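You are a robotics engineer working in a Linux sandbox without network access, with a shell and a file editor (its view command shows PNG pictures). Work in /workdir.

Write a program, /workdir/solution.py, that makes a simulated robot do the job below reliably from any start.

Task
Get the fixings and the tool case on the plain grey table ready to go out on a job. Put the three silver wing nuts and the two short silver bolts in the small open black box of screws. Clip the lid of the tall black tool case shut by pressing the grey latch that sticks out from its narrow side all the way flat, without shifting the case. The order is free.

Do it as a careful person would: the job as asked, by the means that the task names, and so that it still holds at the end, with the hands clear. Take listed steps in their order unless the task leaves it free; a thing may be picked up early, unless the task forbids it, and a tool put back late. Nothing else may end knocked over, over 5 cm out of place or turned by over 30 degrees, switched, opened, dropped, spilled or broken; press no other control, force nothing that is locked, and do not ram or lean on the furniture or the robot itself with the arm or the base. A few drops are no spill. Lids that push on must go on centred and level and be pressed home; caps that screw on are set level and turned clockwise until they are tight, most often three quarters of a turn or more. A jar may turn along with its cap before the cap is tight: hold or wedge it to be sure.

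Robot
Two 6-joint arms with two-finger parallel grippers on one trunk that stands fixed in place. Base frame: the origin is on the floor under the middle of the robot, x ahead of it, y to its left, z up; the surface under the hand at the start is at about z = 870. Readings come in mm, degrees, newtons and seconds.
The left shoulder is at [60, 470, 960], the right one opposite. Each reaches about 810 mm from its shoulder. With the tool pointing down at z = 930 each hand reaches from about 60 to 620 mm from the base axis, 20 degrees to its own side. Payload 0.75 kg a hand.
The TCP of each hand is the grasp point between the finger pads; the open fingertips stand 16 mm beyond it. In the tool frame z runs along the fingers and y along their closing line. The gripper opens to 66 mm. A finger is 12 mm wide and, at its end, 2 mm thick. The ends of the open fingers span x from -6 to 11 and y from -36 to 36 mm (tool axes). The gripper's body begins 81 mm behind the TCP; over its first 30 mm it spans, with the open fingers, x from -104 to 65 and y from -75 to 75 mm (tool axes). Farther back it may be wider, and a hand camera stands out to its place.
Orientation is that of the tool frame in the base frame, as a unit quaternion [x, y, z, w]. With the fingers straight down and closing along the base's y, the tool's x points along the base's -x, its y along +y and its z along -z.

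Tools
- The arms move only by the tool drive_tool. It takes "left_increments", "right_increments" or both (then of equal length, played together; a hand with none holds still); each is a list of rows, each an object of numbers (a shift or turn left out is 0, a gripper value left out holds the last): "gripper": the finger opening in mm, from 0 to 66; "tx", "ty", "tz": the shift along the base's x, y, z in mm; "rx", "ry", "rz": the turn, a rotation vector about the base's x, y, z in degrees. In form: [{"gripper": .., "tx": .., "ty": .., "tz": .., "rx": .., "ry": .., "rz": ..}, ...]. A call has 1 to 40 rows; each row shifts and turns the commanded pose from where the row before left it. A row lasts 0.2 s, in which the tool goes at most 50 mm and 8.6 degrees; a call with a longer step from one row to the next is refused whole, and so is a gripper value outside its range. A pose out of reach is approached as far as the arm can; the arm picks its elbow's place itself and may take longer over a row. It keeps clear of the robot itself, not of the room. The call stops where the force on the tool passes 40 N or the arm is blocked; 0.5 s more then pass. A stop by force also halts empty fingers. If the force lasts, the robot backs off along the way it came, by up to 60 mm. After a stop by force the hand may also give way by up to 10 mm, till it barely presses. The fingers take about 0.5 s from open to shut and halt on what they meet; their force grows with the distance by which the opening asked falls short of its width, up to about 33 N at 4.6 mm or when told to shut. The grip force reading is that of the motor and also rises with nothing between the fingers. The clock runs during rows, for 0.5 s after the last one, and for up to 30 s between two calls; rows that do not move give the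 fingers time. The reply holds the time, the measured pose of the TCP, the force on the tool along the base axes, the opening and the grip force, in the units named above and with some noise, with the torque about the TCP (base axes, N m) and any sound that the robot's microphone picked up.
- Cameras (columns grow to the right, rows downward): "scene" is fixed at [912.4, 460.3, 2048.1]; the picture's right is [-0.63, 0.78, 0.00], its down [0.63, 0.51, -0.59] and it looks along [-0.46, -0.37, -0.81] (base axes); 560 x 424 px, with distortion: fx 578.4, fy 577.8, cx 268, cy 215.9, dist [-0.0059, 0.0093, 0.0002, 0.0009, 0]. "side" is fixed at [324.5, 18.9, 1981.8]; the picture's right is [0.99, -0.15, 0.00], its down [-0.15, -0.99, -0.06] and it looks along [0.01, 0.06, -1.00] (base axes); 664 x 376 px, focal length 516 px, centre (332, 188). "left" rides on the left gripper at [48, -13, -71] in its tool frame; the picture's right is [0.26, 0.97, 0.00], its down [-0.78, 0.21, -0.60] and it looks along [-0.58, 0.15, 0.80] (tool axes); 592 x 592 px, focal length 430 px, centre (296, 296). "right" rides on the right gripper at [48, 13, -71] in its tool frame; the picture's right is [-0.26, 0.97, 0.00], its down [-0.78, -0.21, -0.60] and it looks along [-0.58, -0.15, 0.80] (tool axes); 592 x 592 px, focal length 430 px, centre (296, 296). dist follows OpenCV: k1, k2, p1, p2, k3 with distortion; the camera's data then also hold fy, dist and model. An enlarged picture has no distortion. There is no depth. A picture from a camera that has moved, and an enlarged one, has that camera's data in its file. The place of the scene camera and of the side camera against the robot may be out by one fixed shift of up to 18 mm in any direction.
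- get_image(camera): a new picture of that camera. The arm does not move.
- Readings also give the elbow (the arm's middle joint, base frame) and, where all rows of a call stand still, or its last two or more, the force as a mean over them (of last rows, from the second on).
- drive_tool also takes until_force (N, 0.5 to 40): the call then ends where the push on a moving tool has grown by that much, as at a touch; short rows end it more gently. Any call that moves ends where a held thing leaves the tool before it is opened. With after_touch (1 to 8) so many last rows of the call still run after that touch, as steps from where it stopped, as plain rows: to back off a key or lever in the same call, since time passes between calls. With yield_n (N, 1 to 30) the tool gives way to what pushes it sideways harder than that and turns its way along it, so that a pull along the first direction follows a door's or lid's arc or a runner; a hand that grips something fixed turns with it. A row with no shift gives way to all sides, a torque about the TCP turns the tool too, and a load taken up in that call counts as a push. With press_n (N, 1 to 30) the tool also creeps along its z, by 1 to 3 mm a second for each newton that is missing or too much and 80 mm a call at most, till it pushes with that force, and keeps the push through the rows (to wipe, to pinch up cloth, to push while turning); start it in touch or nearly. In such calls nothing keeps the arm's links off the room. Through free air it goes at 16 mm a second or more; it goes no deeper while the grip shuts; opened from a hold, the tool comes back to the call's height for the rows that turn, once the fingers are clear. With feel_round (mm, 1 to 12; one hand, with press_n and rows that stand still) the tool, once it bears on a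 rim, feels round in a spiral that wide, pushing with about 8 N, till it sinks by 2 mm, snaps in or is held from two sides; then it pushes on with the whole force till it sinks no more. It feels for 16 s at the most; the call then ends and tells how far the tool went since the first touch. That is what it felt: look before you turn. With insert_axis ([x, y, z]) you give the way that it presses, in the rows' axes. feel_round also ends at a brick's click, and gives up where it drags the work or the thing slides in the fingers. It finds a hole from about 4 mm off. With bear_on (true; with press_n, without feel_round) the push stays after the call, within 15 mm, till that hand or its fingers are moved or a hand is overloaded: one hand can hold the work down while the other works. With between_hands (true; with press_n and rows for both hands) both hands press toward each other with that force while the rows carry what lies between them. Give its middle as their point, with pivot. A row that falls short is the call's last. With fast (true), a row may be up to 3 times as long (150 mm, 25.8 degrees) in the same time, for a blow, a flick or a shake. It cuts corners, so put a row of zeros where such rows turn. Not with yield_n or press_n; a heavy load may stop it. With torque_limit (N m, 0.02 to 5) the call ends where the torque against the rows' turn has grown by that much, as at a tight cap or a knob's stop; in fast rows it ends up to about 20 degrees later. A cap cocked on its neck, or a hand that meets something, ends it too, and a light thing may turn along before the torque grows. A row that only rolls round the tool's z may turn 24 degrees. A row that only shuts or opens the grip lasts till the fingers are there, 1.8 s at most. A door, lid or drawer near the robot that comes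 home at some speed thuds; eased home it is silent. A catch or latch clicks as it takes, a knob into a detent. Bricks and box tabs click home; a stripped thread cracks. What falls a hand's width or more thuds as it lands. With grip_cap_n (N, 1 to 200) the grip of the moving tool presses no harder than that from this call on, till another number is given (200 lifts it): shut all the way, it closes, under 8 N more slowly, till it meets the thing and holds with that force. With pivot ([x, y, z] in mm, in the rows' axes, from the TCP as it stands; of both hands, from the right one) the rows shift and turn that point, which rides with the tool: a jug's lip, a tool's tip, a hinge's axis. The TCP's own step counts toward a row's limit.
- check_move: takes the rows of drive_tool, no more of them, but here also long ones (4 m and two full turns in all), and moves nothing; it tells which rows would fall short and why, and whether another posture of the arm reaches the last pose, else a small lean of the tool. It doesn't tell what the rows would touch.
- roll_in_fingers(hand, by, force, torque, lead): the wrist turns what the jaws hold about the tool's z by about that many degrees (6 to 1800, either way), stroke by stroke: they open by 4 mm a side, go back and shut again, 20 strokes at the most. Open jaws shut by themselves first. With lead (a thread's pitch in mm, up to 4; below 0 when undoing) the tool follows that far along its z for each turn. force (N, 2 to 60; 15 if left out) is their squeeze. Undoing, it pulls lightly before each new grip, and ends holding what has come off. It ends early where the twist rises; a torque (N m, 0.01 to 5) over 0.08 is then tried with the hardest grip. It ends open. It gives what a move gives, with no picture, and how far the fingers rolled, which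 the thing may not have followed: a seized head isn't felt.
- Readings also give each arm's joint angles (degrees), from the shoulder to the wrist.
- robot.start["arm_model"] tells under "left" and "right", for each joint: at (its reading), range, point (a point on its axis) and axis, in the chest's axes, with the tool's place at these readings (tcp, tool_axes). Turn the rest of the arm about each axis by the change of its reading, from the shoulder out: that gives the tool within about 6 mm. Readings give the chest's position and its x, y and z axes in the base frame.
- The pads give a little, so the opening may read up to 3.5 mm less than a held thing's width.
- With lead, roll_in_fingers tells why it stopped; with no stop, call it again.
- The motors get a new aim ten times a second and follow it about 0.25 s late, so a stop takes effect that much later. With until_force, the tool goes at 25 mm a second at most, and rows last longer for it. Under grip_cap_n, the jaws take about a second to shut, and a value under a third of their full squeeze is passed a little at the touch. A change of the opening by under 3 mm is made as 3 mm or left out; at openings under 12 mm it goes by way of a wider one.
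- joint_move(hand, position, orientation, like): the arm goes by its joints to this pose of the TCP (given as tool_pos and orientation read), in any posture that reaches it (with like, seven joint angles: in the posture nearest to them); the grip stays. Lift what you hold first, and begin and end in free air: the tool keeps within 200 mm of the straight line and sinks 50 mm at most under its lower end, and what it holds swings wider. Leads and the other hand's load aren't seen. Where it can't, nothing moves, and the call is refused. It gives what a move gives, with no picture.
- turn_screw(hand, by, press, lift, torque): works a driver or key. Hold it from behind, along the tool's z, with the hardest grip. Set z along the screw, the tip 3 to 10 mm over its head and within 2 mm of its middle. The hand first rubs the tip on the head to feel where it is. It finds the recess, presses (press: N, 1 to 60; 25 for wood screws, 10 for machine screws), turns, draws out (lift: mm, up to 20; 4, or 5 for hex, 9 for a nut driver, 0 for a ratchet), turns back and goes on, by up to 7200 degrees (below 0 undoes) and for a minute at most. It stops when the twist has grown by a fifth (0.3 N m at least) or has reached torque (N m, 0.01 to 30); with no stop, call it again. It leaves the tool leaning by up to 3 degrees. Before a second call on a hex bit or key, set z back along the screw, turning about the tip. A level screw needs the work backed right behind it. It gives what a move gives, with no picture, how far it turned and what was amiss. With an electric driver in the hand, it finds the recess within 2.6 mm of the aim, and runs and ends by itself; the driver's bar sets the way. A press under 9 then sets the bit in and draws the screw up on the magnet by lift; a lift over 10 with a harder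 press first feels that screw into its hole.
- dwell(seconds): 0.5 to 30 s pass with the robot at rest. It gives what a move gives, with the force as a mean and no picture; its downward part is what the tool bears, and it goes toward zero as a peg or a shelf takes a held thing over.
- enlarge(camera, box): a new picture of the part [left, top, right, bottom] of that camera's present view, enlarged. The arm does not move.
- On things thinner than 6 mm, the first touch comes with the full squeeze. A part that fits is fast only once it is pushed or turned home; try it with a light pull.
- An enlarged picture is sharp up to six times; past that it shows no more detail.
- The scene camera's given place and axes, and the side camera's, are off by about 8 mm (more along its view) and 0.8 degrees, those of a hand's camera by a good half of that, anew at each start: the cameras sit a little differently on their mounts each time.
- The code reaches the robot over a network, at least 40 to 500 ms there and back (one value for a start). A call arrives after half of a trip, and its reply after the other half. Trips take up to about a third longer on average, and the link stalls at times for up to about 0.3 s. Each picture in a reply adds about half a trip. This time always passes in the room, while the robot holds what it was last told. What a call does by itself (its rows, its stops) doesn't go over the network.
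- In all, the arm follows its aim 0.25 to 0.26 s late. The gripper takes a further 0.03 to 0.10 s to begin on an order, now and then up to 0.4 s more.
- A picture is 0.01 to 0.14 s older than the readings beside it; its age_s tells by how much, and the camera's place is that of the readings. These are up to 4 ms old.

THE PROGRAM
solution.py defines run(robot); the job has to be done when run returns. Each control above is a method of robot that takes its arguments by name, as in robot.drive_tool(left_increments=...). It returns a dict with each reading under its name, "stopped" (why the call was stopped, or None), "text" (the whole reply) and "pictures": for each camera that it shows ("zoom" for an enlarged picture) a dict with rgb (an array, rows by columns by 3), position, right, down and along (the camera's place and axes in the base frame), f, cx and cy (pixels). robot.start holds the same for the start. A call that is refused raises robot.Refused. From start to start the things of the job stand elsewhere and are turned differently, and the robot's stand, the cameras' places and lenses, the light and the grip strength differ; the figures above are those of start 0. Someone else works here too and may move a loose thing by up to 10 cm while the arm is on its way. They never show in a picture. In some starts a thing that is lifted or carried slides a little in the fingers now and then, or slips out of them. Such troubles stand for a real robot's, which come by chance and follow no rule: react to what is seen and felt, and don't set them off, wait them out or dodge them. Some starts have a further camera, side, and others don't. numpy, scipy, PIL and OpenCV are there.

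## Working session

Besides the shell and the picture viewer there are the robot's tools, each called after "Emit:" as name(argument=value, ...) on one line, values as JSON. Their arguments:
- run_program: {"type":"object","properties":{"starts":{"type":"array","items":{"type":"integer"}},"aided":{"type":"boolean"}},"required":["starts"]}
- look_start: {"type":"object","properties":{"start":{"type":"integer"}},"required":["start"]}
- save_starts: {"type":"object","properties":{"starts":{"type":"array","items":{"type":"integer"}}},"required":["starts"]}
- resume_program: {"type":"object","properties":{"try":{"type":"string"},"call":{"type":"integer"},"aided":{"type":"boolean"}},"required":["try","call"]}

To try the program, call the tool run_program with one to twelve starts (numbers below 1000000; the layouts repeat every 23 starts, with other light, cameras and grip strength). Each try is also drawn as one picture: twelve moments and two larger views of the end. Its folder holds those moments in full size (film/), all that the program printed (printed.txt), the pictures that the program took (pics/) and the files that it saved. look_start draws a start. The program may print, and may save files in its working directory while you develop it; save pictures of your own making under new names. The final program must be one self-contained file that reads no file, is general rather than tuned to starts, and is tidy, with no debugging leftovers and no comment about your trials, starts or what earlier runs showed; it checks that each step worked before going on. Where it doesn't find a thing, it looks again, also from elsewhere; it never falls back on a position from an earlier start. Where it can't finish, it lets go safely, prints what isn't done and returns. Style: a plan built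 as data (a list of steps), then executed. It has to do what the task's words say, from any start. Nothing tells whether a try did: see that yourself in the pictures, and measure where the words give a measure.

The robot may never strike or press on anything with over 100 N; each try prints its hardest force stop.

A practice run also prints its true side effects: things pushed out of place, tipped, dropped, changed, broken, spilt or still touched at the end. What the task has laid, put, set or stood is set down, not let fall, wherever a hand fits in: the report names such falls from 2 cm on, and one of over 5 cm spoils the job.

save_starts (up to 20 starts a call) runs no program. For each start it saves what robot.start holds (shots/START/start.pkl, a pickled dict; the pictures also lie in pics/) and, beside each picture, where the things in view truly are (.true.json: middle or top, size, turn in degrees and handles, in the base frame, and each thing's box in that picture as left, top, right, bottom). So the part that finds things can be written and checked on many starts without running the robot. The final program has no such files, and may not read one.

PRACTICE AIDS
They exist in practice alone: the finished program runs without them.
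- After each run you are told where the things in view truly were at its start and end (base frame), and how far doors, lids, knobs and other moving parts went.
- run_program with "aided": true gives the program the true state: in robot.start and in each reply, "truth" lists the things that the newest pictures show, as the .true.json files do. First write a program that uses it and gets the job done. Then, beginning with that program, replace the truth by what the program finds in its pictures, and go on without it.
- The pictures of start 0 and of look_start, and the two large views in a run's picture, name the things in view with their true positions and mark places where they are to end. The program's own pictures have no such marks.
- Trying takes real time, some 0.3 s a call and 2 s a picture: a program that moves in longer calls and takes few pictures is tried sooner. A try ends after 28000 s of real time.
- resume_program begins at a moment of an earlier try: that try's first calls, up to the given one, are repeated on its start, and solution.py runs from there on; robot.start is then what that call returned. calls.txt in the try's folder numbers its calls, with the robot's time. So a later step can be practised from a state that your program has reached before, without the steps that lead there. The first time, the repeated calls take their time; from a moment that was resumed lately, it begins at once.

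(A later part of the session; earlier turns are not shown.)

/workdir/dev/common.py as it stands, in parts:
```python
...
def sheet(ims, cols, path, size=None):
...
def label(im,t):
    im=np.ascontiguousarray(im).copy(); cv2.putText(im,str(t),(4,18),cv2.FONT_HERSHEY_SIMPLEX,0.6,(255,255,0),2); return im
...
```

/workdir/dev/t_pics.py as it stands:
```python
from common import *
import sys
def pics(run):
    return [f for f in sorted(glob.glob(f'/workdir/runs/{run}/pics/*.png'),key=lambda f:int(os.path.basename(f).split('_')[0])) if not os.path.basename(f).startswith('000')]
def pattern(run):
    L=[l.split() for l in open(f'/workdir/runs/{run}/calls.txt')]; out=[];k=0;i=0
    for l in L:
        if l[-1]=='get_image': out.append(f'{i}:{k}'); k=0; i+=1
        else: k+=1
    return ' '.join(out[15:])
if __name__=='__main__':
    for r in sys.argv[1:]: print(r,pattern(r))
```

Emit:
run_program(starts=[512,513,514,515,516,517,518,519,520,521,522,523])

```text
start 512: the program ran to its end; ended at 372 s after 180 calls; force stops 0; side effects: none; picture: runs/037_start512/film.png
truly, at the start (base frame, mm): wing nut middle [360.0, 352.0, 880.0], turned -28.0 degrees; box of wood screws middle [500.0, 151.0, 896.0], turned 41.0 degrees; wing nut middle [455.0, 379.0, 880.0], turned -54.0 degrees; wing nut middle [447.0, 12.0, 880.0], turned 96.0 degrees; short hex bolt middle [347.0, 262.0, 874.0], turned -90.0 degrees; short hex bolt middle [313.0, 142.0, 874.0], turned -90.0 degrees; tool case catch middle [525.0, 5.0, 1070.0], turned to 70.0 degrees (shut 0.0, open 80.0); black tool case middle [445.0, -186.0, 1090.0], turned 90.0 degrees; tool case lid middle [549.0, -191.0, 1072.0], turned to 0.0 degrees (shut 0.0, open 170.0); left magnet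 knob middle [623.0, -375.0, 921.0], turned to 0.0 degrees (shut 0.0, open 180.0); magnetic board comb middle [628.0, -457.0, 882.0], slid to 0.0 (shut 0.0, open 9.0)
truly, at the end (base frame, mm): wing nut middle [521.0, 161.0, 883.0], turned -51.0 degrees; box of wood screws middle [500.0, 151.0, 896.0], turned 41.0 degrees; wing nut middle [485.0, 132.0, 883.0], turned -46.0 degrees; wing nut middle [501.0, 150.0, 883.0], turned 44.0 degrees; short hex bolt middle [520.0, 136.0, 878.0], turned -30.0 degrees; short hex bolt middle [470.0, 152.0, 878.0], turned 160.0 degrees; tool case catch middle [500.0, -22.0, 1070.0], turned to -0.0 degrees (shut 0.0, open 80.0); black tool case middle [444.0, -187.0, 1090.0], turned 90.0 degrees
truly, parts that move: tool case catch turns from 0 (shut) to 80 (open) degrees: 70 at the start, -0 to 70 on the way, -0 at the end; tool case lid turns from 0 (shut) to 170 (open) degrees: 0 at the start, 0 to 0 on the way, 0 at the end; left magnet knob turns from 0 (shut) to 180 (open) degrees: 0 at the start, 0 to 0 on the way, 0 at the end; magnetic board comb slides from 0 (shut) to 9 (open) mm: 0 at the start, 0 to 0 on the way, 0 at the end; middle outfeed drawer slides from 0 (shut) to 220 (open) mm: 0 at the start, 0 to 0 on the way, 0 at the end

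start 513: the program ran to its end; ended at 513 s after 214 calls; force stops 0; side effects: none; picture: runs/037_start513/film.png
truly, at the start (base frame, mm): wing nut middle [276.0, 148.0, 880.0], turned 145.0 degrees; box of wood screws middle [396.0, 88.0, 896.0], turned -103.0 degrees; wing nut middle [413.0, 248.0, 880.0], turned 100.0 degrees; wing nut middle [504.0, -26.0, 880.0], turned -37.0 degrees; short hex bolt middle [347.0, 212.0, 874.0], turned -90.0 degrees; short hex bolt middle [313.0, 92.0, 874.0], turned -90.0 degrees; tool case catch middle [525.0, -45.0, 1070.0], turned to 70.0 degrees (shut 0.0, open 80.0); black tool case middle [445.0, -236.0, 1090.0], turned 90.0 degrees; tool case lid middle [549.0, -241.0, 1072.0], turned to 0.0 degrees (shut 0.0, open 170.0); left magnet knob middle [623.0, -425.0, 921.0], turned to 0.0 degrees (shut 0.0, open 180.0); magnetic board comb middle [628.0, -507.0, 882.0], slid to 0.0 (shut 0.0, open 9.0)
truly, at the end (base frame, mm): wing nut middle [384.0, 56.0, 883.0], turned 172.0 degrees; box of wood screws middle [395.0, 87.0, 896.0], turned -101.0 degrees; wing nut middle [399.0, 109.0, 883.0], turned -12.0 degrees; wing nut middle [384.0, 99.0, 884.0], turned -148.0 degrees; short hex bolt middle [386.0, 79.0, 881.0], turned -64.0 degrees; short hex bolt middle [386.0, 70.0, 877.0], turned -91.0 degrees; tool case catch middle [494.0, -75.0, 1070.0], turned to -0.0 degrees (shut 0.0, open 80.0); black tool case middle [441.0, -241.0, 1090.0], turned 91.0 degrees; tool case lid middle [546.0, -243.0, 1072.0], turned to 0.0 degrees (shut 0.0, open 170.0)
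truly, parts that move: tool case catch turns from 0 (shut) to 80 (open) degrees: 70 at the start, -0 to 70 on the way, -0 at the end; tool case lid turns from 0 (shut) to 170 (open) degrees: 0 at the start, 0 to 0 on the way, 0 at the end; left magnet knob turns from 0 (shut) to 180 (open) degrees: 0 at the start, 0 to 0 on the way, 0 at the end; magnetic board comb slides from 0 (shut) to 9 (open) mm: 0 at the start, 0 to 0 on the way, 0 at the end; middle outfeed drawer slides from 0 (shut) to 220 (open) mm: 0 at the start, 0 to 0 on the way, 0 at the end; right outfeed drawer slides from 0 (shut) to 220 (open) mm: 0 at the start, 0 to 0 on the way, 0 at the end

start 514: the program ran to its end; ended at 375 s after 184 calls; force stops 0; side effects: none; picture: runs/037_start514/film.png
truly, at the start (base frame, mm): wing nut middle [431.0, 285.0, 880.0], turned 113.0 degrees; box of wood screws middle [491.0, 107.0, 896.0], turned -15.0 degrees; wing nut middle [512.0, 198.0, 880.0], turned -107.0 degrees; wing nut middle [477.0, 4.0, 880.0], turned 10.0 degrees; short hex bolt middle [347.0, 212.0, 874.0], turned -90.0 degrees; short hex bolt middle [313.0, 92.0, 874.0], turned -90.0 degrees; tool case catch middle [525.0, -45.0, 1070.0], turned to 70.0 degrees (shut 0.0, open 80.0); black tool case middle [445.0, -236.0, 1090.0], turned 90.0 degrees; tool case lid middle [549.0, -241.0, 1072.0], turned to 0.0 degrees (shut 0.0, open 170.0); left magnet knob middle [623.0, -425.0, 921.0], turned to 0.0 degrees (shut 0.0, open 180.0); magnetic board comb middle [628.0, -507.0, 882.0], slid to 0.0 (shut 0.0, open 9.0)
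truly, at the end (base frame, mm): wing nut middle [514.0, 102.0, 883.0], turned 108.0 degrees; box of wood screws middle [490.0, 108.0, 896.0], turned -14.0 degrees; wing nut middle [470.0, 105.0, 883.0], turned 57.0 degrees; wing nut middle [503.0, 110.0, 881.0], turned 138.0 degrees; short hex bolt middle [494.0, 92.0, 878.0], turned 84.0 degrees; short hex bolt middle [523.0, 126.0, 878.0], turned 78.0 degrees; tool case catch middle [497.0, -73.0, 1070.0], turned to -0.0 degrees (shut 0.0, open 80.0); black tool case middle [443.0, -239.0, 1090.0], turned 91.0 degrees; tool case lid middle [547.0, -242.0, 1072.0], turned to 0.0 degrees (shut 0.0, open 170.0)
truly, parts that move: tool case catch turns from 0 (shut) to 80 (open) degrees: 70 at the start, -0 to 70 on the way, -0 at the end; tool case lid turns from 0 (shut) to 170 (open) degrees: 0 at the start, 0 to 0 on the way, 0 at the end; left magnet knob turns from 0 (shut) to 180 (open) degrees: 0 at the start, 0 to 0 on the way, 0 at the end; magnetic board comb slides from 0 (shut) to 9 (open) mm: 0 at the start, 0 to 0 on the way, 0 at the end; middle outfeed drawer slides from 0 (shut) to 220 (open) mm: 0 at the start, 0 to 0 on the way, 0 at the end; small magnetic board comb slides from 0 (shut) to 8 (open) mm: -0 at the start, -0 to -0 on the way, -0 at the end

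start 515: the program ran to its end; ended at 388 s after 188 calls; force stops 0; side effects: none; picture: runs/037_start515/film.png
truly, at the start (base frame, mm): wing nut middle [420.0, 279.0, 880.0], turned 136.0 degrees; box of wood screws middle [459.0, 23.0, 896.0], turned 91.0 degrees; wing nut middle [431.0, 175.0, 880.0], turned -24.0 degrees; wing nut middle [308.0, -49.0, 880.0], turned -145.0 degrees; short hex bolt middle [297.0, 162.0, 874.0], turned -90.0 degrees; short hex bolt middle [263.0, 42.0, 874.0], turned -90.0 degrees; tool case catch middle [475.0, -95.0, 1070.0], turned to 70.0 degrees (shut 0.0, open 80.0); black tool case middle [395.0, -286.0, 1090.0], turned 90.0 degrees; tool case lid middle [499.0, -291.0, 1072.0], turned to 0.0 degrees (shut 0.0, open 170.0); left magnet knob middle [573.0, -475.0, 921.0], turned to 0.0 degrees (shut 0.0, open 180.0); magnetic board comb middle [578.0, -557.0, 882.0], slid to 0.0 (shut 0.0, open 9.0); large magnetic feather board middle [621.0, -501.0, 890.0], turned -39.0 degrees; right magnet knob middle [656.0, -543.0, 921.0], turned to 0.0 degrees (shut 0.0, open 180.0)
truly, at the end (base frame, mm): wing nut middle [445.0, 23.0, 884.0], turned 13.0 degrees; box of wood screws middle [459.0, 24.0, 896.0], turned 91.0 degrees; wing nut middle [466.0, 38.0, 883.0], turned -178.0 degrees; wing nut middle [480.0, 4.0, 883.0], turned 127.0 degrees; short hex bolt middle [455.0, 14.0, 878.0], turned -5.0 degrees; short hex bolt middle [455.0, -11.0, 878.0], turned 59.0 degrees; tool case catch middle [449.0, -122.0, 1070.0], turned to -0.0 degrees (shut 0.0, open 80.0); black tool case middle [394.0, -287.0, 1090.0], turned 90.0 degrees; tool case lid middle [498.0, -291.0, 1072.0], turned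 to 0.0 degrees (shut 0.0, open 170.0); right outfeed drawer middle [314.0, -387.0, 726.0], slid to 0.0 (shut 0.0, open 220.0)
truly, parts that move: tool case catch turns from 0 (shut) to 80 (open) degrees: 70 at the start, -0 to 70 on the way, -0 at the end; tool case lid turns from 0 (shut) to 170 (open) degrees: 0 at the start, 0 to 0 on the way, 0 at the end; left magnet knob turns from 0 (shut) to 180 (open) degrees: 0 at the start, 0 to 0 on the way, 0 at the end; magnetic board comb slides from 0 (shut) to 9 (open) mm: 0 at the start, 0 to 0 on the way, 0 at the end; right magnet knob turns from 0 (shut) to 180 (open) degrees: 0 at the start, 0 to 0 on the way, 0 at the end; right outfeed drawer slides from 0 (shut) to 220 (open) mm: 0 at the start, 0 to 0 on the way, 0 at the end; middle outfeed drawer slides from 0 (shut) to 220 (open) mm: 0 at the start, 0 to 0 on the way, 0 at the end; small magnetic board comb slides from 0 (shut) to 8 (open) mm: -0 at the start, -0 to -0 on the way, -0 at the end

start 516: the program ran to its end; ended at 474 s after 226 calls; force stops 0; side effects: none; picture: runs/037_start516/film.png
truly, at the start (base frame, mm): wing nut middle [290.0, 84.0, 880.0], turned 7.0 degrees; box of wood screws middle [443.0, 133.0, 896.0], turned 103.0 degrees; wing nut middle [471.0, 261.0, 880.0], turned -73.0 degrees; wing nut middle [416.0, -62.0, 880.0], turned 81.0 degrees; short hex bolt middle [297.0, 162.0, 874.0], turned -90.0 degrees; short hex bolt middle [263.0, 42.0, 874.0], turned -90.0 degrees; tool case catch middle [507.0, -99.0, 1070.0], turned to 70.0 degrees (shut 0.0, open 80.0); black tool case middle [401.0, -283.0, 1090.0], turned 86.0 degrees; tool case lid middle [511.0, -297.0, 1072.0], turned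 to 2.3 degrees (shut 0.0, open 170.0)
truly, at the end (base frame, mm): wing nut middle [436.0, 161.0, 883.0], turned 13.0 degrees; box of wood screws middle [443.0, 133.0, 896.0], turned 103.0 degrees; wing nut middle [462.0, 94.0, 879.0], turned -164.0 degrees; wing nut middle [449.0, 144.0, 883.0], turned 122.0 degrees; short hex bolt middle [444.0, 130.0, 878.0], turned -88.0 degrees; tool case catch middle [464.0, -127.0, 1070.0], turned to -0.0 degrees (shut 0.0, open 80.0); black tool case middle [399.0, -289.0, 1090.0], turned 87.0 degrees; tool case lid middle [503.0, -299.0, 1072.0], turned to 0.0 degrees (shut 0.0, open 170.0); right outfeed drawer middle [314.0, -387.0, 726.0], slid to 0.0 (shut 0.0, open 220.0); left magnet knob middle [572.0, -475.0, 921.0], turned to 0.0 degrees (shut 0.0, open 180.0)
truly, parts that move: tool case catch turns from 0 (shut) to 80 (open) degrees: 70 at the start, -0 to 70 on the way, -0 at the end; tool case lid turns from 0 (shut) to 170 (open) degrees: 2.3 at the start, -0 to 2.3 on the way, 0 at the end; right outfeed drawer slides from 0 (shut) to 220 (open) mm: 0 at the start, 0 to 0 on the way, 0 at the end; left magnet knob turns from 0 (shut) to 180 (open) degrees: 0 at the start, 0 to 0 on the way, 0 at the end; middle outfeed drawer slides from 0 (shut) to 220 (open) mm: 0 at the start, 0 to 0 on the way, 0 at the end

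start 517: the program ran to its end; ended at 434 s after 207 calls; force stops 0; side effects: none; picture: runs/037_start517/film.png
truly, at the start (base frame, mm): wing nut middle [380.0, 209.0, 880.0], turned 33.0 degrees; box of wood screws middle [444.0, 73.0, 896.0], turned 4.0 degrees; wing nut middle [433.0, 255.0, 880.0], turned -159.0 degrees; wing nut middle [365.0, -7.0, 880.0], turned 97.0 degrees; short hex bolt middle [347.0, 162.0, 874.0], turned -90.0 degrees; short hex bolt middle [313.0, 42.0, 874.0], turned -90.0 degrees; tool case catch middle [525.0, -95.0, 1070.0], turned to 70.0 degrees (shut 0.0, open 80.0); black tool case middle [445.0, -286.0, 1090.0], turned 90.0 degrees; tool case lid middle [549.0, -291.0, 1072.0], turned to 0.0 degrees (shut 0.0, open 170.0); left magnet knob middle [623.0, -475.0, 921.0], turned to 0.0 degrees (shut 0.0, open 180.0); magnetic board comb middle [628.0, -557.0, 882.0], slid to 0.0 (shut 0.0, open 9.0)
truly, at the end (base frame, mm): wing nut middle [436.0, 49.0, 878.0], turned -177.0 degrees; box of wood screws middle [444.0, 73.0, 896.0], turned 4.0 degrees; wing nut middle [476.0, 77.0, 883.0], turned -84.0 degrees; wing nut middle [453.0, 72.0, 883.0], turned -1.0 degrees; short hex bolt middle [450.0, 99.0, 877.0], turned 99.0 degrees; short hex bolt middle [423.0, 83.0, 878.0], turned -68.0 degrees; tool case catch middle [501.0, -122.0, 1070.0], turned to -0.0 degrees (shut 0.0, open 80.0); black tool case middle [445.0, -287.0, 1090.0], turned 90.0 degrees; tool case lid middle [549.0, -291.0, 1072.0], turned to 0.0 degrees (shut 0.0, open 170.0); right outfeed drawer middle [364.0, -387.0, 726.0], slid to 0.0 (shut 0.0, open 220.0)
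truly, parts that move: tool case catch turns from 0 (shut) to 80 (open) degrees: 70 at the start, -0 to 70 on the way, -0 at the end; tool case lid turns from 0 (shut) to 170 (open) degrees: 0 at the start, 0 to 0 on the way, 0 at the end; left magnet knob turns from 0 (shut) to 180 (open) degrees: 0 at the start, 0 to 0 on the way, 0 at the end; magnetic board comb slides from 0 (shut) to 9 (open) mm: 0 at the start, 0 to 0 on the way, 0 at the end; middle outfeed drawer slides from 0 (shut) to 220 (open) mm: 0 at the start, 0 to 0 on the way, 0 at the end; right outfeed drawer slides from 0 (shut) to 220 (open) mm: 0 at the start, 0 to 0 on the way, 0 at the end

start 518: the program ran to its end; ended at 371 s after 187 calls; force stops 0; side effects: none; picture: runs/037_start518/film.png
truly, at the start (base frame, mm): wing nut middle [456.0, 239.0, 880.0], turned 12.0 degrees; box of wood screws middle [416.0, 27.0, 896.0], turned 154.0 degrees; wing nut middle [507.0, 172.0, 880.0], turned 33.0 degrees; wing nut middle [413.0, -67.0, 880.0], turned 49.0 degrees; short hex bolt middle [347.0, 162.0, 874.0], turned -90.0 degrees; short hex bolt middle [313.0, 42.0, 874.0], turned -90.0 degrees; tool case catch middle [525.0, -95.0, 1070.0], turned to 70.0 degrees (shut 0.0, open 80.0); black tool case middle [445.0, -286.0, 1090.0], turned 90.0 degrees; tool case lid middle [549.0, -291.0, 1072.0], turned to 0.0 degrees (shut 0.0, open 170.0)
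truly, at the end (base frame, mm): wing nut middle [413.0, 12.0, 880.0], turned 112.0 degrees; box of wood screws middle [416.0, 27.0, 896.0], turned 154.0 degrees; wing nut middle [406.0, 32.0, 883.0], turned 138.0 degrees; wing nut middle [430.0, 9.0, 882.0], turned -79.0 degrees; short hex bolt middle [429.0, 31.0, 878.0], turned -119.0 degrees; short hex bolt middle [448.0, 4.0, 878.0], turned 144.0 degrees; tool case catch middle [500.0, -121.0, 1070.0], turned to -0.0 degrees (shut 0.0, open 80.0); black tool case middle [444.0, -287.0, 1090.0], turned 90.0 degrees; tool case lid middle [549.0, -291.0, 1072.0], turned to 0.0 degrees (shut 0.0, open 170.0); right outfeed drawer middle [364.0, -387.0, 726.0], slid to 0.0 (shut 0.0, open 220.0)
truly, parts that move: tool case catch turns from 0 (shut) to 80 (open) degrees: 70 at the start, -0 to 70 on the way, -0 at the end; tool case lid turns from 0 (shut) to 170 (open) degrees: 0 at the start, 0 to 0 on the way, 0 at the end; right outfeed drawer slides from 0 (shut) to 220 (open) mm: 0 at the start, 0 to 0 on the way, 0 at the end; middle outfeed drawer slides from 0 (shut) to 220 (open) mm: 0 at the start, 0 to 0 on the way, 0 at the end; left magnet knob turns from 0 (shut) to 180 (open) degrees: 0 at the start, 0 to 0 on the way, 0 at the end; left outfeed drawer slides from 0 (shut) to 220 (open) mm: 0 at the start, 0 to 0 on the way, 0 at the end

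start 519: the program ran to its end; ended at 376 s after 185 calls; force stops 0; side effects: none; picture: runs/037_start519/film.png
truly, at the start (base frame, mm): wing nut middle [283.0, 92.0, 880.0], turned 127.0 degrees; box of wood screws middle [383.0, 57.0, 896.0], turned 30.0 degrees; wing nut middle [417.0, 297.0, 880.0], turned -35.0 degrees; wing nut middle [324.0, -30.0, 880.0], turned 14.0 degrees; short hex bolt middle [297.0, 162.0, 874.0], turned -90.0 degrees; short hex bolt middle [263.0, 42.0, 874.0], turned -90.0 degrees; tool case catch middle [475.0, -95.0, 1070.0], turned to 70.0 degrees (shut 0.0, open 80.0); black tool case middle [395.0, -286.0, 1090.0], turned 90.0 degrees; tool case lid middle [499.0, -291.0, 1072.0], turned to 0.0 degrees (shut 0.0, open 170.0); left magnet knob middle [573.0, -475.0, 921.0], turned to 0.0 degrees (shut 0.0, open 180.0); magnetic board comb middle [578.0, -557.0, 882.0], slid to 0.0 (shut 0.0, open 9.0); large magnetic feather board middle [621.0, -501.0, 890.0], turned -39.0 degrees; right magnet knob middle [656.0, -543.0, 921.0], turned to 0.0 degrees (shut 0.0, open 180.0)
truly, at the end (base frame, mm): wing nut middle [398.0, 56.0, 878.0], turned 118.0 degrees; box of wood screws middle [383.0, 57.0, 896.0], turned 30.0 degrees; wing nut middle [405.0, 66.0, 883.0], turned -61.0 degrees; wing nut middle [382.0, 50.0, 879.0], turned 117.0 degrees; short hex bolt middle [361.0, 44.0, 878.0], turned 21.0 degrees; short hex bolt middle [368.0, 76.0, 878.0], turned 126.0 degrees; tool case catch middle [449.0, -123.0, 1070.0], turned to -0.0 degrees (shut 0.0, open 80.0); black tool case middle [394.0, -288.0, 1090.0], turned 91.0 degrees; tool case lid middle [498.0, -292.0, 1072.0], turned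 to 0.0 degrees (shut 0.0, open 170.0); right outfeed drawer middle [314.0, -387.0, 726.0], slid to 0.0 (shut 0.0, open 220.0); left outfeed drawer middle [314.0, 635.0, 726.0], slid to 0.0 (shut 0.0, open 220.0)
truly, parts that move: tool case catch turns from 0 (shut) to 80 (open) degrees: 70 at the start, -0 to 70 on the way, -0 at the end; tool case lid turns from 0 (shut) to 170 (open) degrees: 0 at the start, 0 to 0 on the way, 0 at the end; left magnet knob turns from 0 (shut) to 180 (open) degrees: 0 at the start, 0 to 0 on the way, 0 at the end; magnetic board comb slides from 0 (shut) to 9 (open) mm: 0 at the start, 0 to 0 on the way, 0 at the end; right magnet knob turns from 0 (shut) to 180 (open) degrees: 0 at the start, 0 to 0 on the way, 0 at the end; right outfeed drawer slides from 0 (shut) to 220 (open) mm: 0 at the start, 0 to 0 on the way, 0 at the end; middle outfeed drawer slides from 0 (shut) to 220 (open) mm: 0 at the start, 0 to 0 on the way, 0 at the end; small magnetic board comb slides from 0 (shut) to 8 (open) mm: -0 at the start, -0 to -0 on the way, -0 at the end

start 520: the program ran to its end; ended at 390 s after 186 calls; force stops 0; side effects: none; picture: runs/037_start520/film.png
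truly, at the start (base frame, mm): wing nut middle [537.0, 271.0, 880.0], turned 113.0 degrees; box of wood screws middle [485.0, 103.0, 896.0], turned 48.0 degrees; wing nut middle [495.0, 233.0, 880.0], turned 68.0 degrees; wing nut middle [387.0, 66.0, 880.0], turned -82.0 degrees; short hex bolt middle [347.0, 262.0, 874.0], turned -90.0 degrees; short hex bolt middle [313.0, 142.0, 874.0], turned -90.0 degrees; tool case catch middle [525.0, 5.0, 1070.0], turned to 70.0 degrees (shut 0.0, open 80.0); black tool case middle [445.0, -186.0, 1090.0], turned 90.0 degrees; tool case lid middle [549.0, -191.0, 1072.0], turned to 0.0 degrees (shut 0.0, open 170.0); left magnet knob middle [623.0, -375.0, 921.0], turned to 0.0 degrees (shut 0.0, open 180.0); magnetic board comb middle [628.0, -457.0, 882.0], slid to 0.0 (shut 0.0, open 9.0)
truly, at the end (base frame, mm): wing nut middle [499.0, 107.0, 880.0], turned 168.0 degrees; box of wood screws middle [485.0, 103.0, 896.0], turned 48.0 degrees; wing nut middle [508.0, 130.0, 883.0], turned -27.0 degrees; short hex bolt middle [504.0, 92.0, 877.0], turned -18.0 degrees; tool case catch middle [501.0, -22.0, 1070.0], turned to -0.0 degrees (shut 0.0, open 80.0); black tool case middle [445.0, -187.0, 1090.0], turned 90.0 degrees
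truly, parts that move: tool case catch turns from 0 (shut) to 80 (open) degrees: 70 at the start, -0 to 70 on the way, -0 at the end; tool case lid turns from 0 (shut) to 170 (open) degrees: 0 at the start, 0 to 0.1 on the way, 0 at the end; left magnet knob turns from 0 (shut) to 180 (open) degrees: 0 at the start, 0 to 0 on the way, 0 at the end; magnetic board comb slides from 0 (shut) to 9 (open) mm: 0 at the start, 0 to 0 on the way, 0 at the end; middle outfeed drawer slides from 0 (shut) to 220 (open) mm: 0 at the start, 0 to 0 on the way, 0 at the end; right outfeed drawer slides from 0 (shut) to 220 (open) mm: 0 at the start, 0 to 0 on the way, 0 at the end

start 521: the program ran to its end; ended at 463 s after 207 calls; force stops 0; side effects: none; picture: runs/037_start521/film.png
truly, at the start (base frame, mm): wing nut middle [406.0, 236.0, 880.0], turned -80.0 degrees; box of wood screws middle [454.0, 67.0, 896.0], turned -93.0 degrees; wing nut middle [536.0, 158.0, 880.0], turned -92.0 degrees; wing nut middle [380.0, -30.0, 880.0], turned -29.0 degrees; short hex bolt middle [347.0, 162.0, 874.0], turned -90.0 degrees; short hex bolt middle [313.0, 42.0, 874.0], turned -90.0 degrees; tool case catch middle [525.0, -95.0, 1070.0], turned to 70.0 degrees (shut 0.0, open 80.0); black tool case middle [445.0, -286.0, 1090.0], turned 90.0 degrees; tool case lid middle [549.0, -291.0, 1072.0], turned to 0.0 degrees (shut 0.0, open 170.0)
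truly, at the end (base frame, mm): wing nut middle [451.0, 39.0, 883.0], turned 176.0 degrees; box of wood screws middle [454.0, 67.0, 896.0], turned -93.0 degrees; wing nut middle [451.0, 83.0, 883.0], turned -1.0 degrees; wing nut middle [454.0, 58.0, 883.0], turned -37.0 degrees; short hex bolt middle [438.0, 63.0, 878.0], turned 129.0 degrees; short hex bolt middle [443.0, 31.0, 878.0], turned 73.0 degrees; tool case catch middle [498.0, -125.0, 1070.0], turned to -0.0 degrees (shut 0.0, open 80.0); black tool case middle [443.0, -290.0, 1090.0], turned 91.0 degrees; tool case lid middle [548.0, -294.0, 1072.0], turned to 0.0 degrees (shut 0.0, open 170.0); right outfeed drawer middle [364.0, -387.0, 726.0], slid to 0.0 (shut 0.0, open 220.0)
truly, parts that move: tool case catch turns from 0 (shut) to 80 (open) degrees: 70 at the start, -0 to 70 on the way, -0 at the end; tool case lid turns from 0 (shut) to 170 (open) degrees: 0 at the start, 0 to 0 on the way, 0 at the end; right outfeed drawer slides from 0 (shut) to 220 (open) mm: 0 at the start, 0 to 0 on the way, 0 at the end; middle outfeed drawer slides from 0 (shut) to 220 (open) mm: 0 at the start, 0 to 0 on the way, 0 at the end; small magnetic board comb slides from 0 (shut) to 8 (open) mm: -0 at the start, -0 to -0 on the way, -0 at the end

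start 522: the program ran to its end; ended at 583 s after 253 calls; force stops 0; side effects: none; picture: runs/037_start522/film.png
truly, at the start (base frame, mm): wing nut middle [315.0, 170.0, 880.0], turned 106.0 degrees; box of wood screws middle [405.0, 86.0, 896.0], turned -173.0 degrees; wing nut middle [540.0, 116.0, 880.0], turned 74.0 degrees; wing nut middle [434.0, 9.0, 880.0], turned -9.0 degrees; short hex bolt middle [347.0, 212.0, 874.0], turned -90.0 degrees; short hex bolt middle [313.0, 92.0, 874.0], turned -90.0 degrees; tool case catch middle [525.0, -45.0, 1070.0], turned to 70.0 degrees (shut 0.0, open 80.0); black tool case middle [445.0, -236.0, 1090.0], turned 90.0 degrees; tool case lid middle [549.0, -241.0, 1072.0], turned to 0.0 degrees (shut 0.0, open 170.0); left magnet knob middle [623.0, -425.0, 921.0], turned to 0.0 degrees (shut 0.0, open 180.0); magnetic board comb middle [628.0, -507.0, 882.0], slid to 0.0 (shut 0.0, open 9.0)
truly, at the end (base frame, mm): wing nut middle [430.0, 88.0, 878.0], turned 96.0 degrees; box of wood screws middle [398.0, 85.0, 896.0], turned -171.0 degrees; wing nut middle [398.0, 94.0, 884.0], turned 18.0 degrees; wing nut middle [409.0, 94.0, 884.0], turned 168.0 degrees; short hex bolt middle [389.0, 78.0, 877.0], turned 113.0 degrees; short hex bolt middle [385.0, 89.0, 877.0], turned 98.0 degrees; tool case catch middle [499.0, -73.0, 1070.0], turned to -0.0 degrees (shut 0.0, open 80.0); black tool case middle [444.0, -239.0, 1090.0], turned 91.0 degrees; tool case lid middle [548.0, -242.0, 1072.0], turned to 0.0 degrees (shut 0.0, open 170.0)
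truly, parts that move: tool case catch turns from 0 (shut) to 80 (open) degrees: 70 at the start, -0 to 70 on the way, -0 at the end; tool case lid turns from 0 (shut) to 170 (open) degrees: 0 at the start, 0 to 0 on the way, 0 at the end; left magnet knob turns from 0 (shut) to 180 (open) degrees: 0 at the start, 0 to 0 on the way, 0 at the end; magnetic board comb slides from 0 (shut) to 9 (open) mm: 0 at the start, 0 to 0 on the way, 0 at the end; middle outfeed drawer slides from 0 (shut) to 220 (open) mm: 0 at the start, 0 to 0 on the way, 0 at the end; right outfeed drawer slides from 0 (shut) to 220 (open) mm: 0 at the start, 0 to 0 on the way, 0 at the end

start 523: the program ran to its end; ended at 402 s after 184 calls; force stops 0; side effects: none; picture: runs/037_start523/film.png
truly, at the start (base frame, mm): wing nut middle [372.0, 342.0, 880.0], turned -115.0 degrees; box of wood screws middle [393.0, 84.0, 896.0], turned -105.0 degrees; wing nut middle [477.0, 280.0, 880.0], turned 80.0 degrees; wing nut middle [499.0, 52.0, 880.0], turned 100.0 degrees; short hex bolt middle [347.0, 212.0, 874.0], turned -90.0 degrees; short hex bolt middle [313.0, 92.0, 874.0], turned -90.0 degrees; tool case catch middle [525.0, -45.0, 1070.0], turned to 70.0 degrees (shut 0.0, open 80.0); black tool case middle [445.0, -236.0, 1090.0], turned 90.0 degrees; tool case lid middle [549.0, -241.0, 1072.0], turned to 0.0 degrees (shut 0.0, open 170.0); left magnet knob middle [623.0, -425.0, 921.0], turned to 0.0 degrees (shut 0.0, open 180.0); magnetic board comb middle [628.0, -507.0, 882.0], slid to 0.0 (shut 0.0, open 9.0)
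truly, at the end (base frame, mm): wing nut middle [377.0, 46.0, 878.0], turned 155.0 degrees; box of wood screws middle [393.0, 84.0, 896.0], turned -105.0 degrees; wing nut middle [404.0, 101.0, 883.0], turned 174.0 degrees; wing nut middle [407.0, 78.0, 880.0], turned -113.0 degrees; short hex bolt middle [391.0, 63.0, 877.0], turned 66.0 degrees; short hex bolt middle [387.0, 81.0, 881.0], turned -31.0 degrees; tool case catch middle [497.0, -73.0, 1070.0], turned to -0.0 degrees (shut 0.0, open 80.0); black tool case middle [443.0, -239.0, 1090.0], turned 91.0 degrees; tool case lid middle [547.0, -242.0, 1072.0], turned to 0.0 degrees (shut 0.0, open 170.0); right outfeed drawer middle [364.0, -337.0, 726.0], slid to 0.0 (shut 0.0, open 220.0)
truly, parts that move: tool case catch turns from 0 (shut) to 80 (open) degrees: 70 at the start, -0 to 70 on the way, -0 at the end; tool case lid turns from 0 (shut) to 170 (open) degrees: 0 at the start, 0 to 0 on the way, 0 at the end; left magnet knob turns from 0 (shut) to 180 (open) degrees: 0 at the start, 0 to 0 on the way, 0 at the end; magnetic board comb slides from 0 (shut) to 9 (open) mm: 0 at the start, 0 to 0 on the way, 0 at the end; middle outfeed drawer slides from 0 (shut) to 220 (open) mm: 0 at the start, 0 to 0 on the way, 0 at the end; right outfeed drawer slides from 0 (shut) to 220 (open) mm: 0 at the start, 0 to 0 on the way, 0 at the end
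```

```bash
cd /workdir/dev; cat ../runs/037_start5*/printed.txt; python3 t_pics.py 037_start513 037_start516 037_start517 037_start520 037_start521 037_start522 | sed -E 's/ [0-9]+:1\b/./g'; python3 - <<'E'
from t_pics import *
P=pics('037_start520'); I=[15+3*k+j for j in (1,2) for k in range(5)]
sheet([label(cv2.imread(P[i])[...,::-1],i) for i in I],5,'/workdir/view/a.png',(300,300))
E
```

```text
037_start513 15:2 16:10 17:10 18:2 19:9 20:11 21:2 22:8 23:11 24:2 25:10 26:10 27:2 28:12....... 36:2 37:11 38:11........
037_start516 15:2 16:10 17:9 18:2 19:11 20:10 21:2 22:11 23:10 24:2 25:9 26:10 27:2 28:14 29:9........ 38:2 39:2....... 47:2 48:2.......
037_start517 15:2 16:11 17:10 18:2 19:9 20:9 21:2 22:10....... 30:2 31:9 32:9 33:2 34:10 35:10 36:2 37:9 38:10........
037_start520 15:2 16:9 17:11 18:2 19:10 20:10 21:2 22:10 23:11 24:3 25:10 26:11 27:2 28:11 29:9........
037_start521 15:2 16:12 17:10 18:2 19:10 20:10 21:2 22:12 23:9 24:2 25:2....... 33:2 34:10 35:10 36:2 37:11 38:10........
037_start522 15:2 16:9 17:10 18:2 19:10 20:9 21:2 22:11....... 30:2 31:9 32:10 33:2 34:10....... 42:2 43:9 44:10........ 53:2 54:9 55:11........
```

View /workdir/view/a.png

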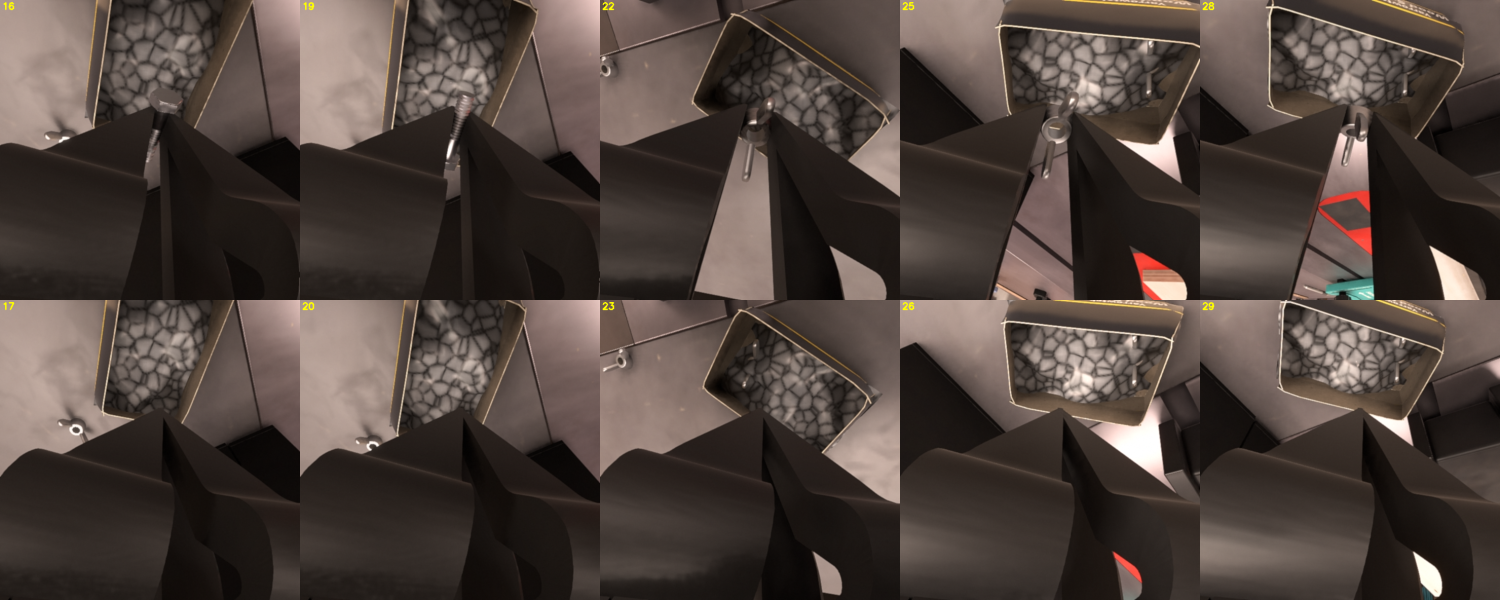

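```bash
cd /workdir/dev; python3 - <<'E'
from t_pics import *
ims=[]
for r,I in (('037_start516',(16,19,22,25,28,38,47)),('037_start522',(21,30,33,42,43,44,53))):
    P=pics(r); ims+=[label(cv2.imread(P[i])[...,::-1],f'{r[-3:]} {i}') for i in I]
for r,I in (('037_start513',(27,36)),('037_start517',(21,30)),('037_start521',(24,33))):
    P=pics(r); ims+=[label(cv2.imread(P[i])[...,::-1],f'{r[-3:]} {i}') for i in I]
ims.append(cv2.imread(sorted(glob.glob('/workdir/runs/037_start516/film/*'))[-1])[...,::-1])
sheet(ims,7,'/workdir/view/a.png',(260,260))
E
```

```text
(no output)
```

View /workdir/view/a.png

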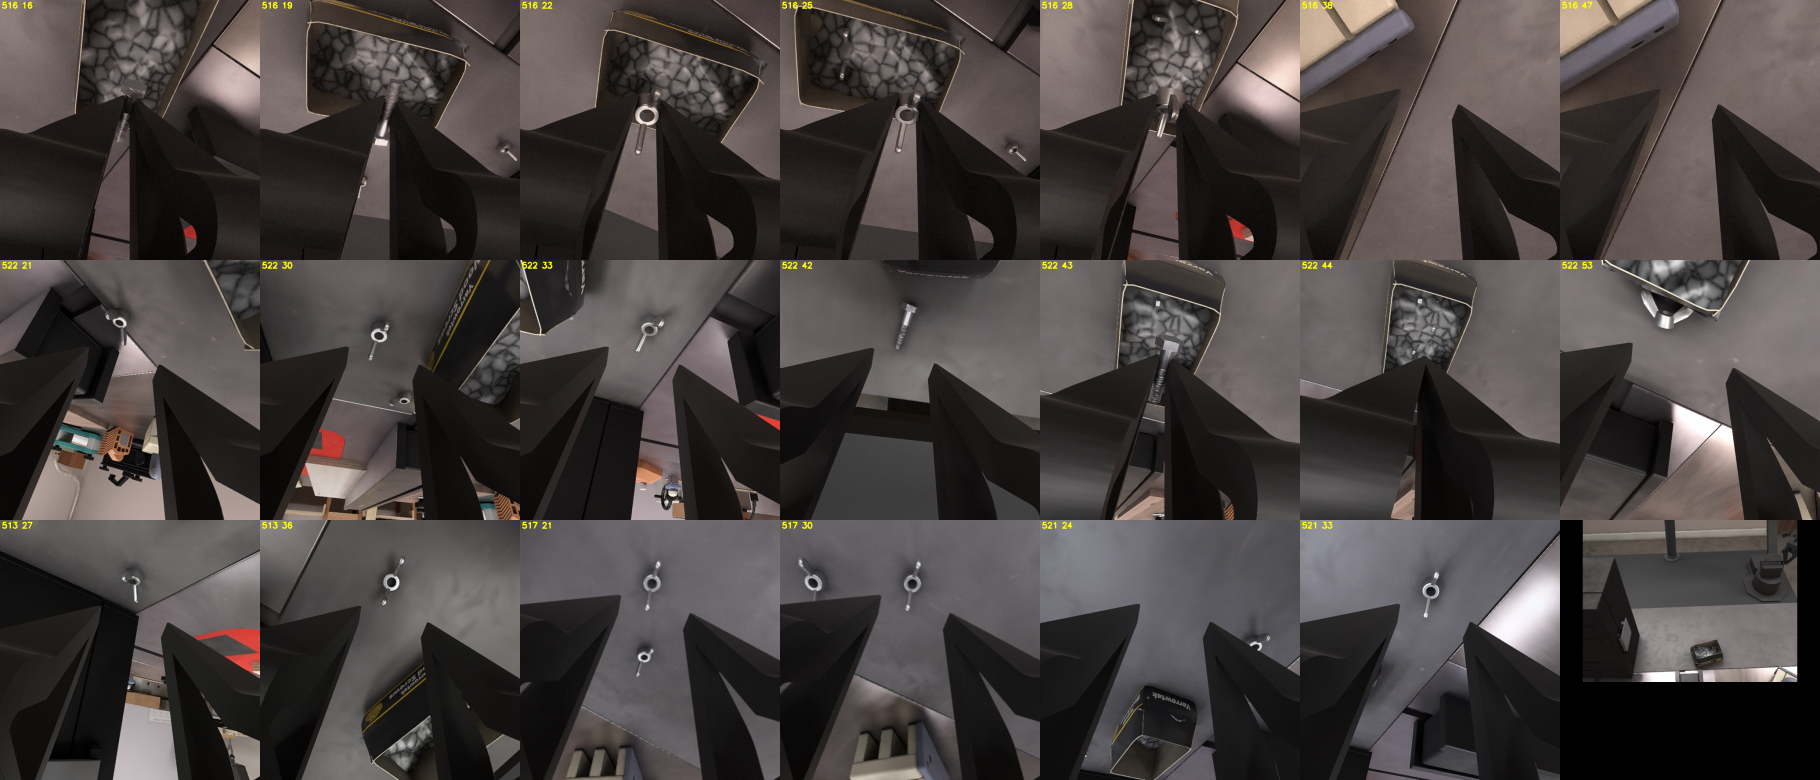

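```bash
cd /workdir; md5sum solution.py runs/036_start500/solution.py runs/037_start523/solution.py; grep -n "^import\|^from" solution.py; tail -42 solution.py | head -16
```

```text
b028ae5c372c5296104bb7c6c04e1708  solution.py
b028ae5c372c5296104bb7c6c04e1708  runs/036_start500/solution.py
b028ae5c372c5296104bb7c6c04e1708  runs/037_start523/solution.py
7:import itertools
8:from dataclasses import dataclass, replace
10:import cv2
11:import numpy as np
12:from scipy import ndimage, optimize
13:from scipy.spatial.distance import cdist
14:from scipy.spatial.transform import Rotation
    what: str
    action: callable
    tries: int
    needed_for_the_rest: bool = False


PLAN = [
    Step("find the tool case", Job.find_case, 2, True),
    Step("move the idle hand aside", Job.park_helper, 2),
    Step("survey the table", Job.survey, 3, True),
    Step("swing the latch most of the way", Job.swing_latch, 2),
    Step("press the latch flat", Job.press_latch, 3),
    *[Step(f"put part {number + 1} of {PART_COUNT} in the box", Job.stow_part, 5) for number in range(PART_COUNT)],
    Step("see that no part is left on the table", Job.check_table, 4),
    Step("draw the hand back", Job.withdraw, 2),
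]
```

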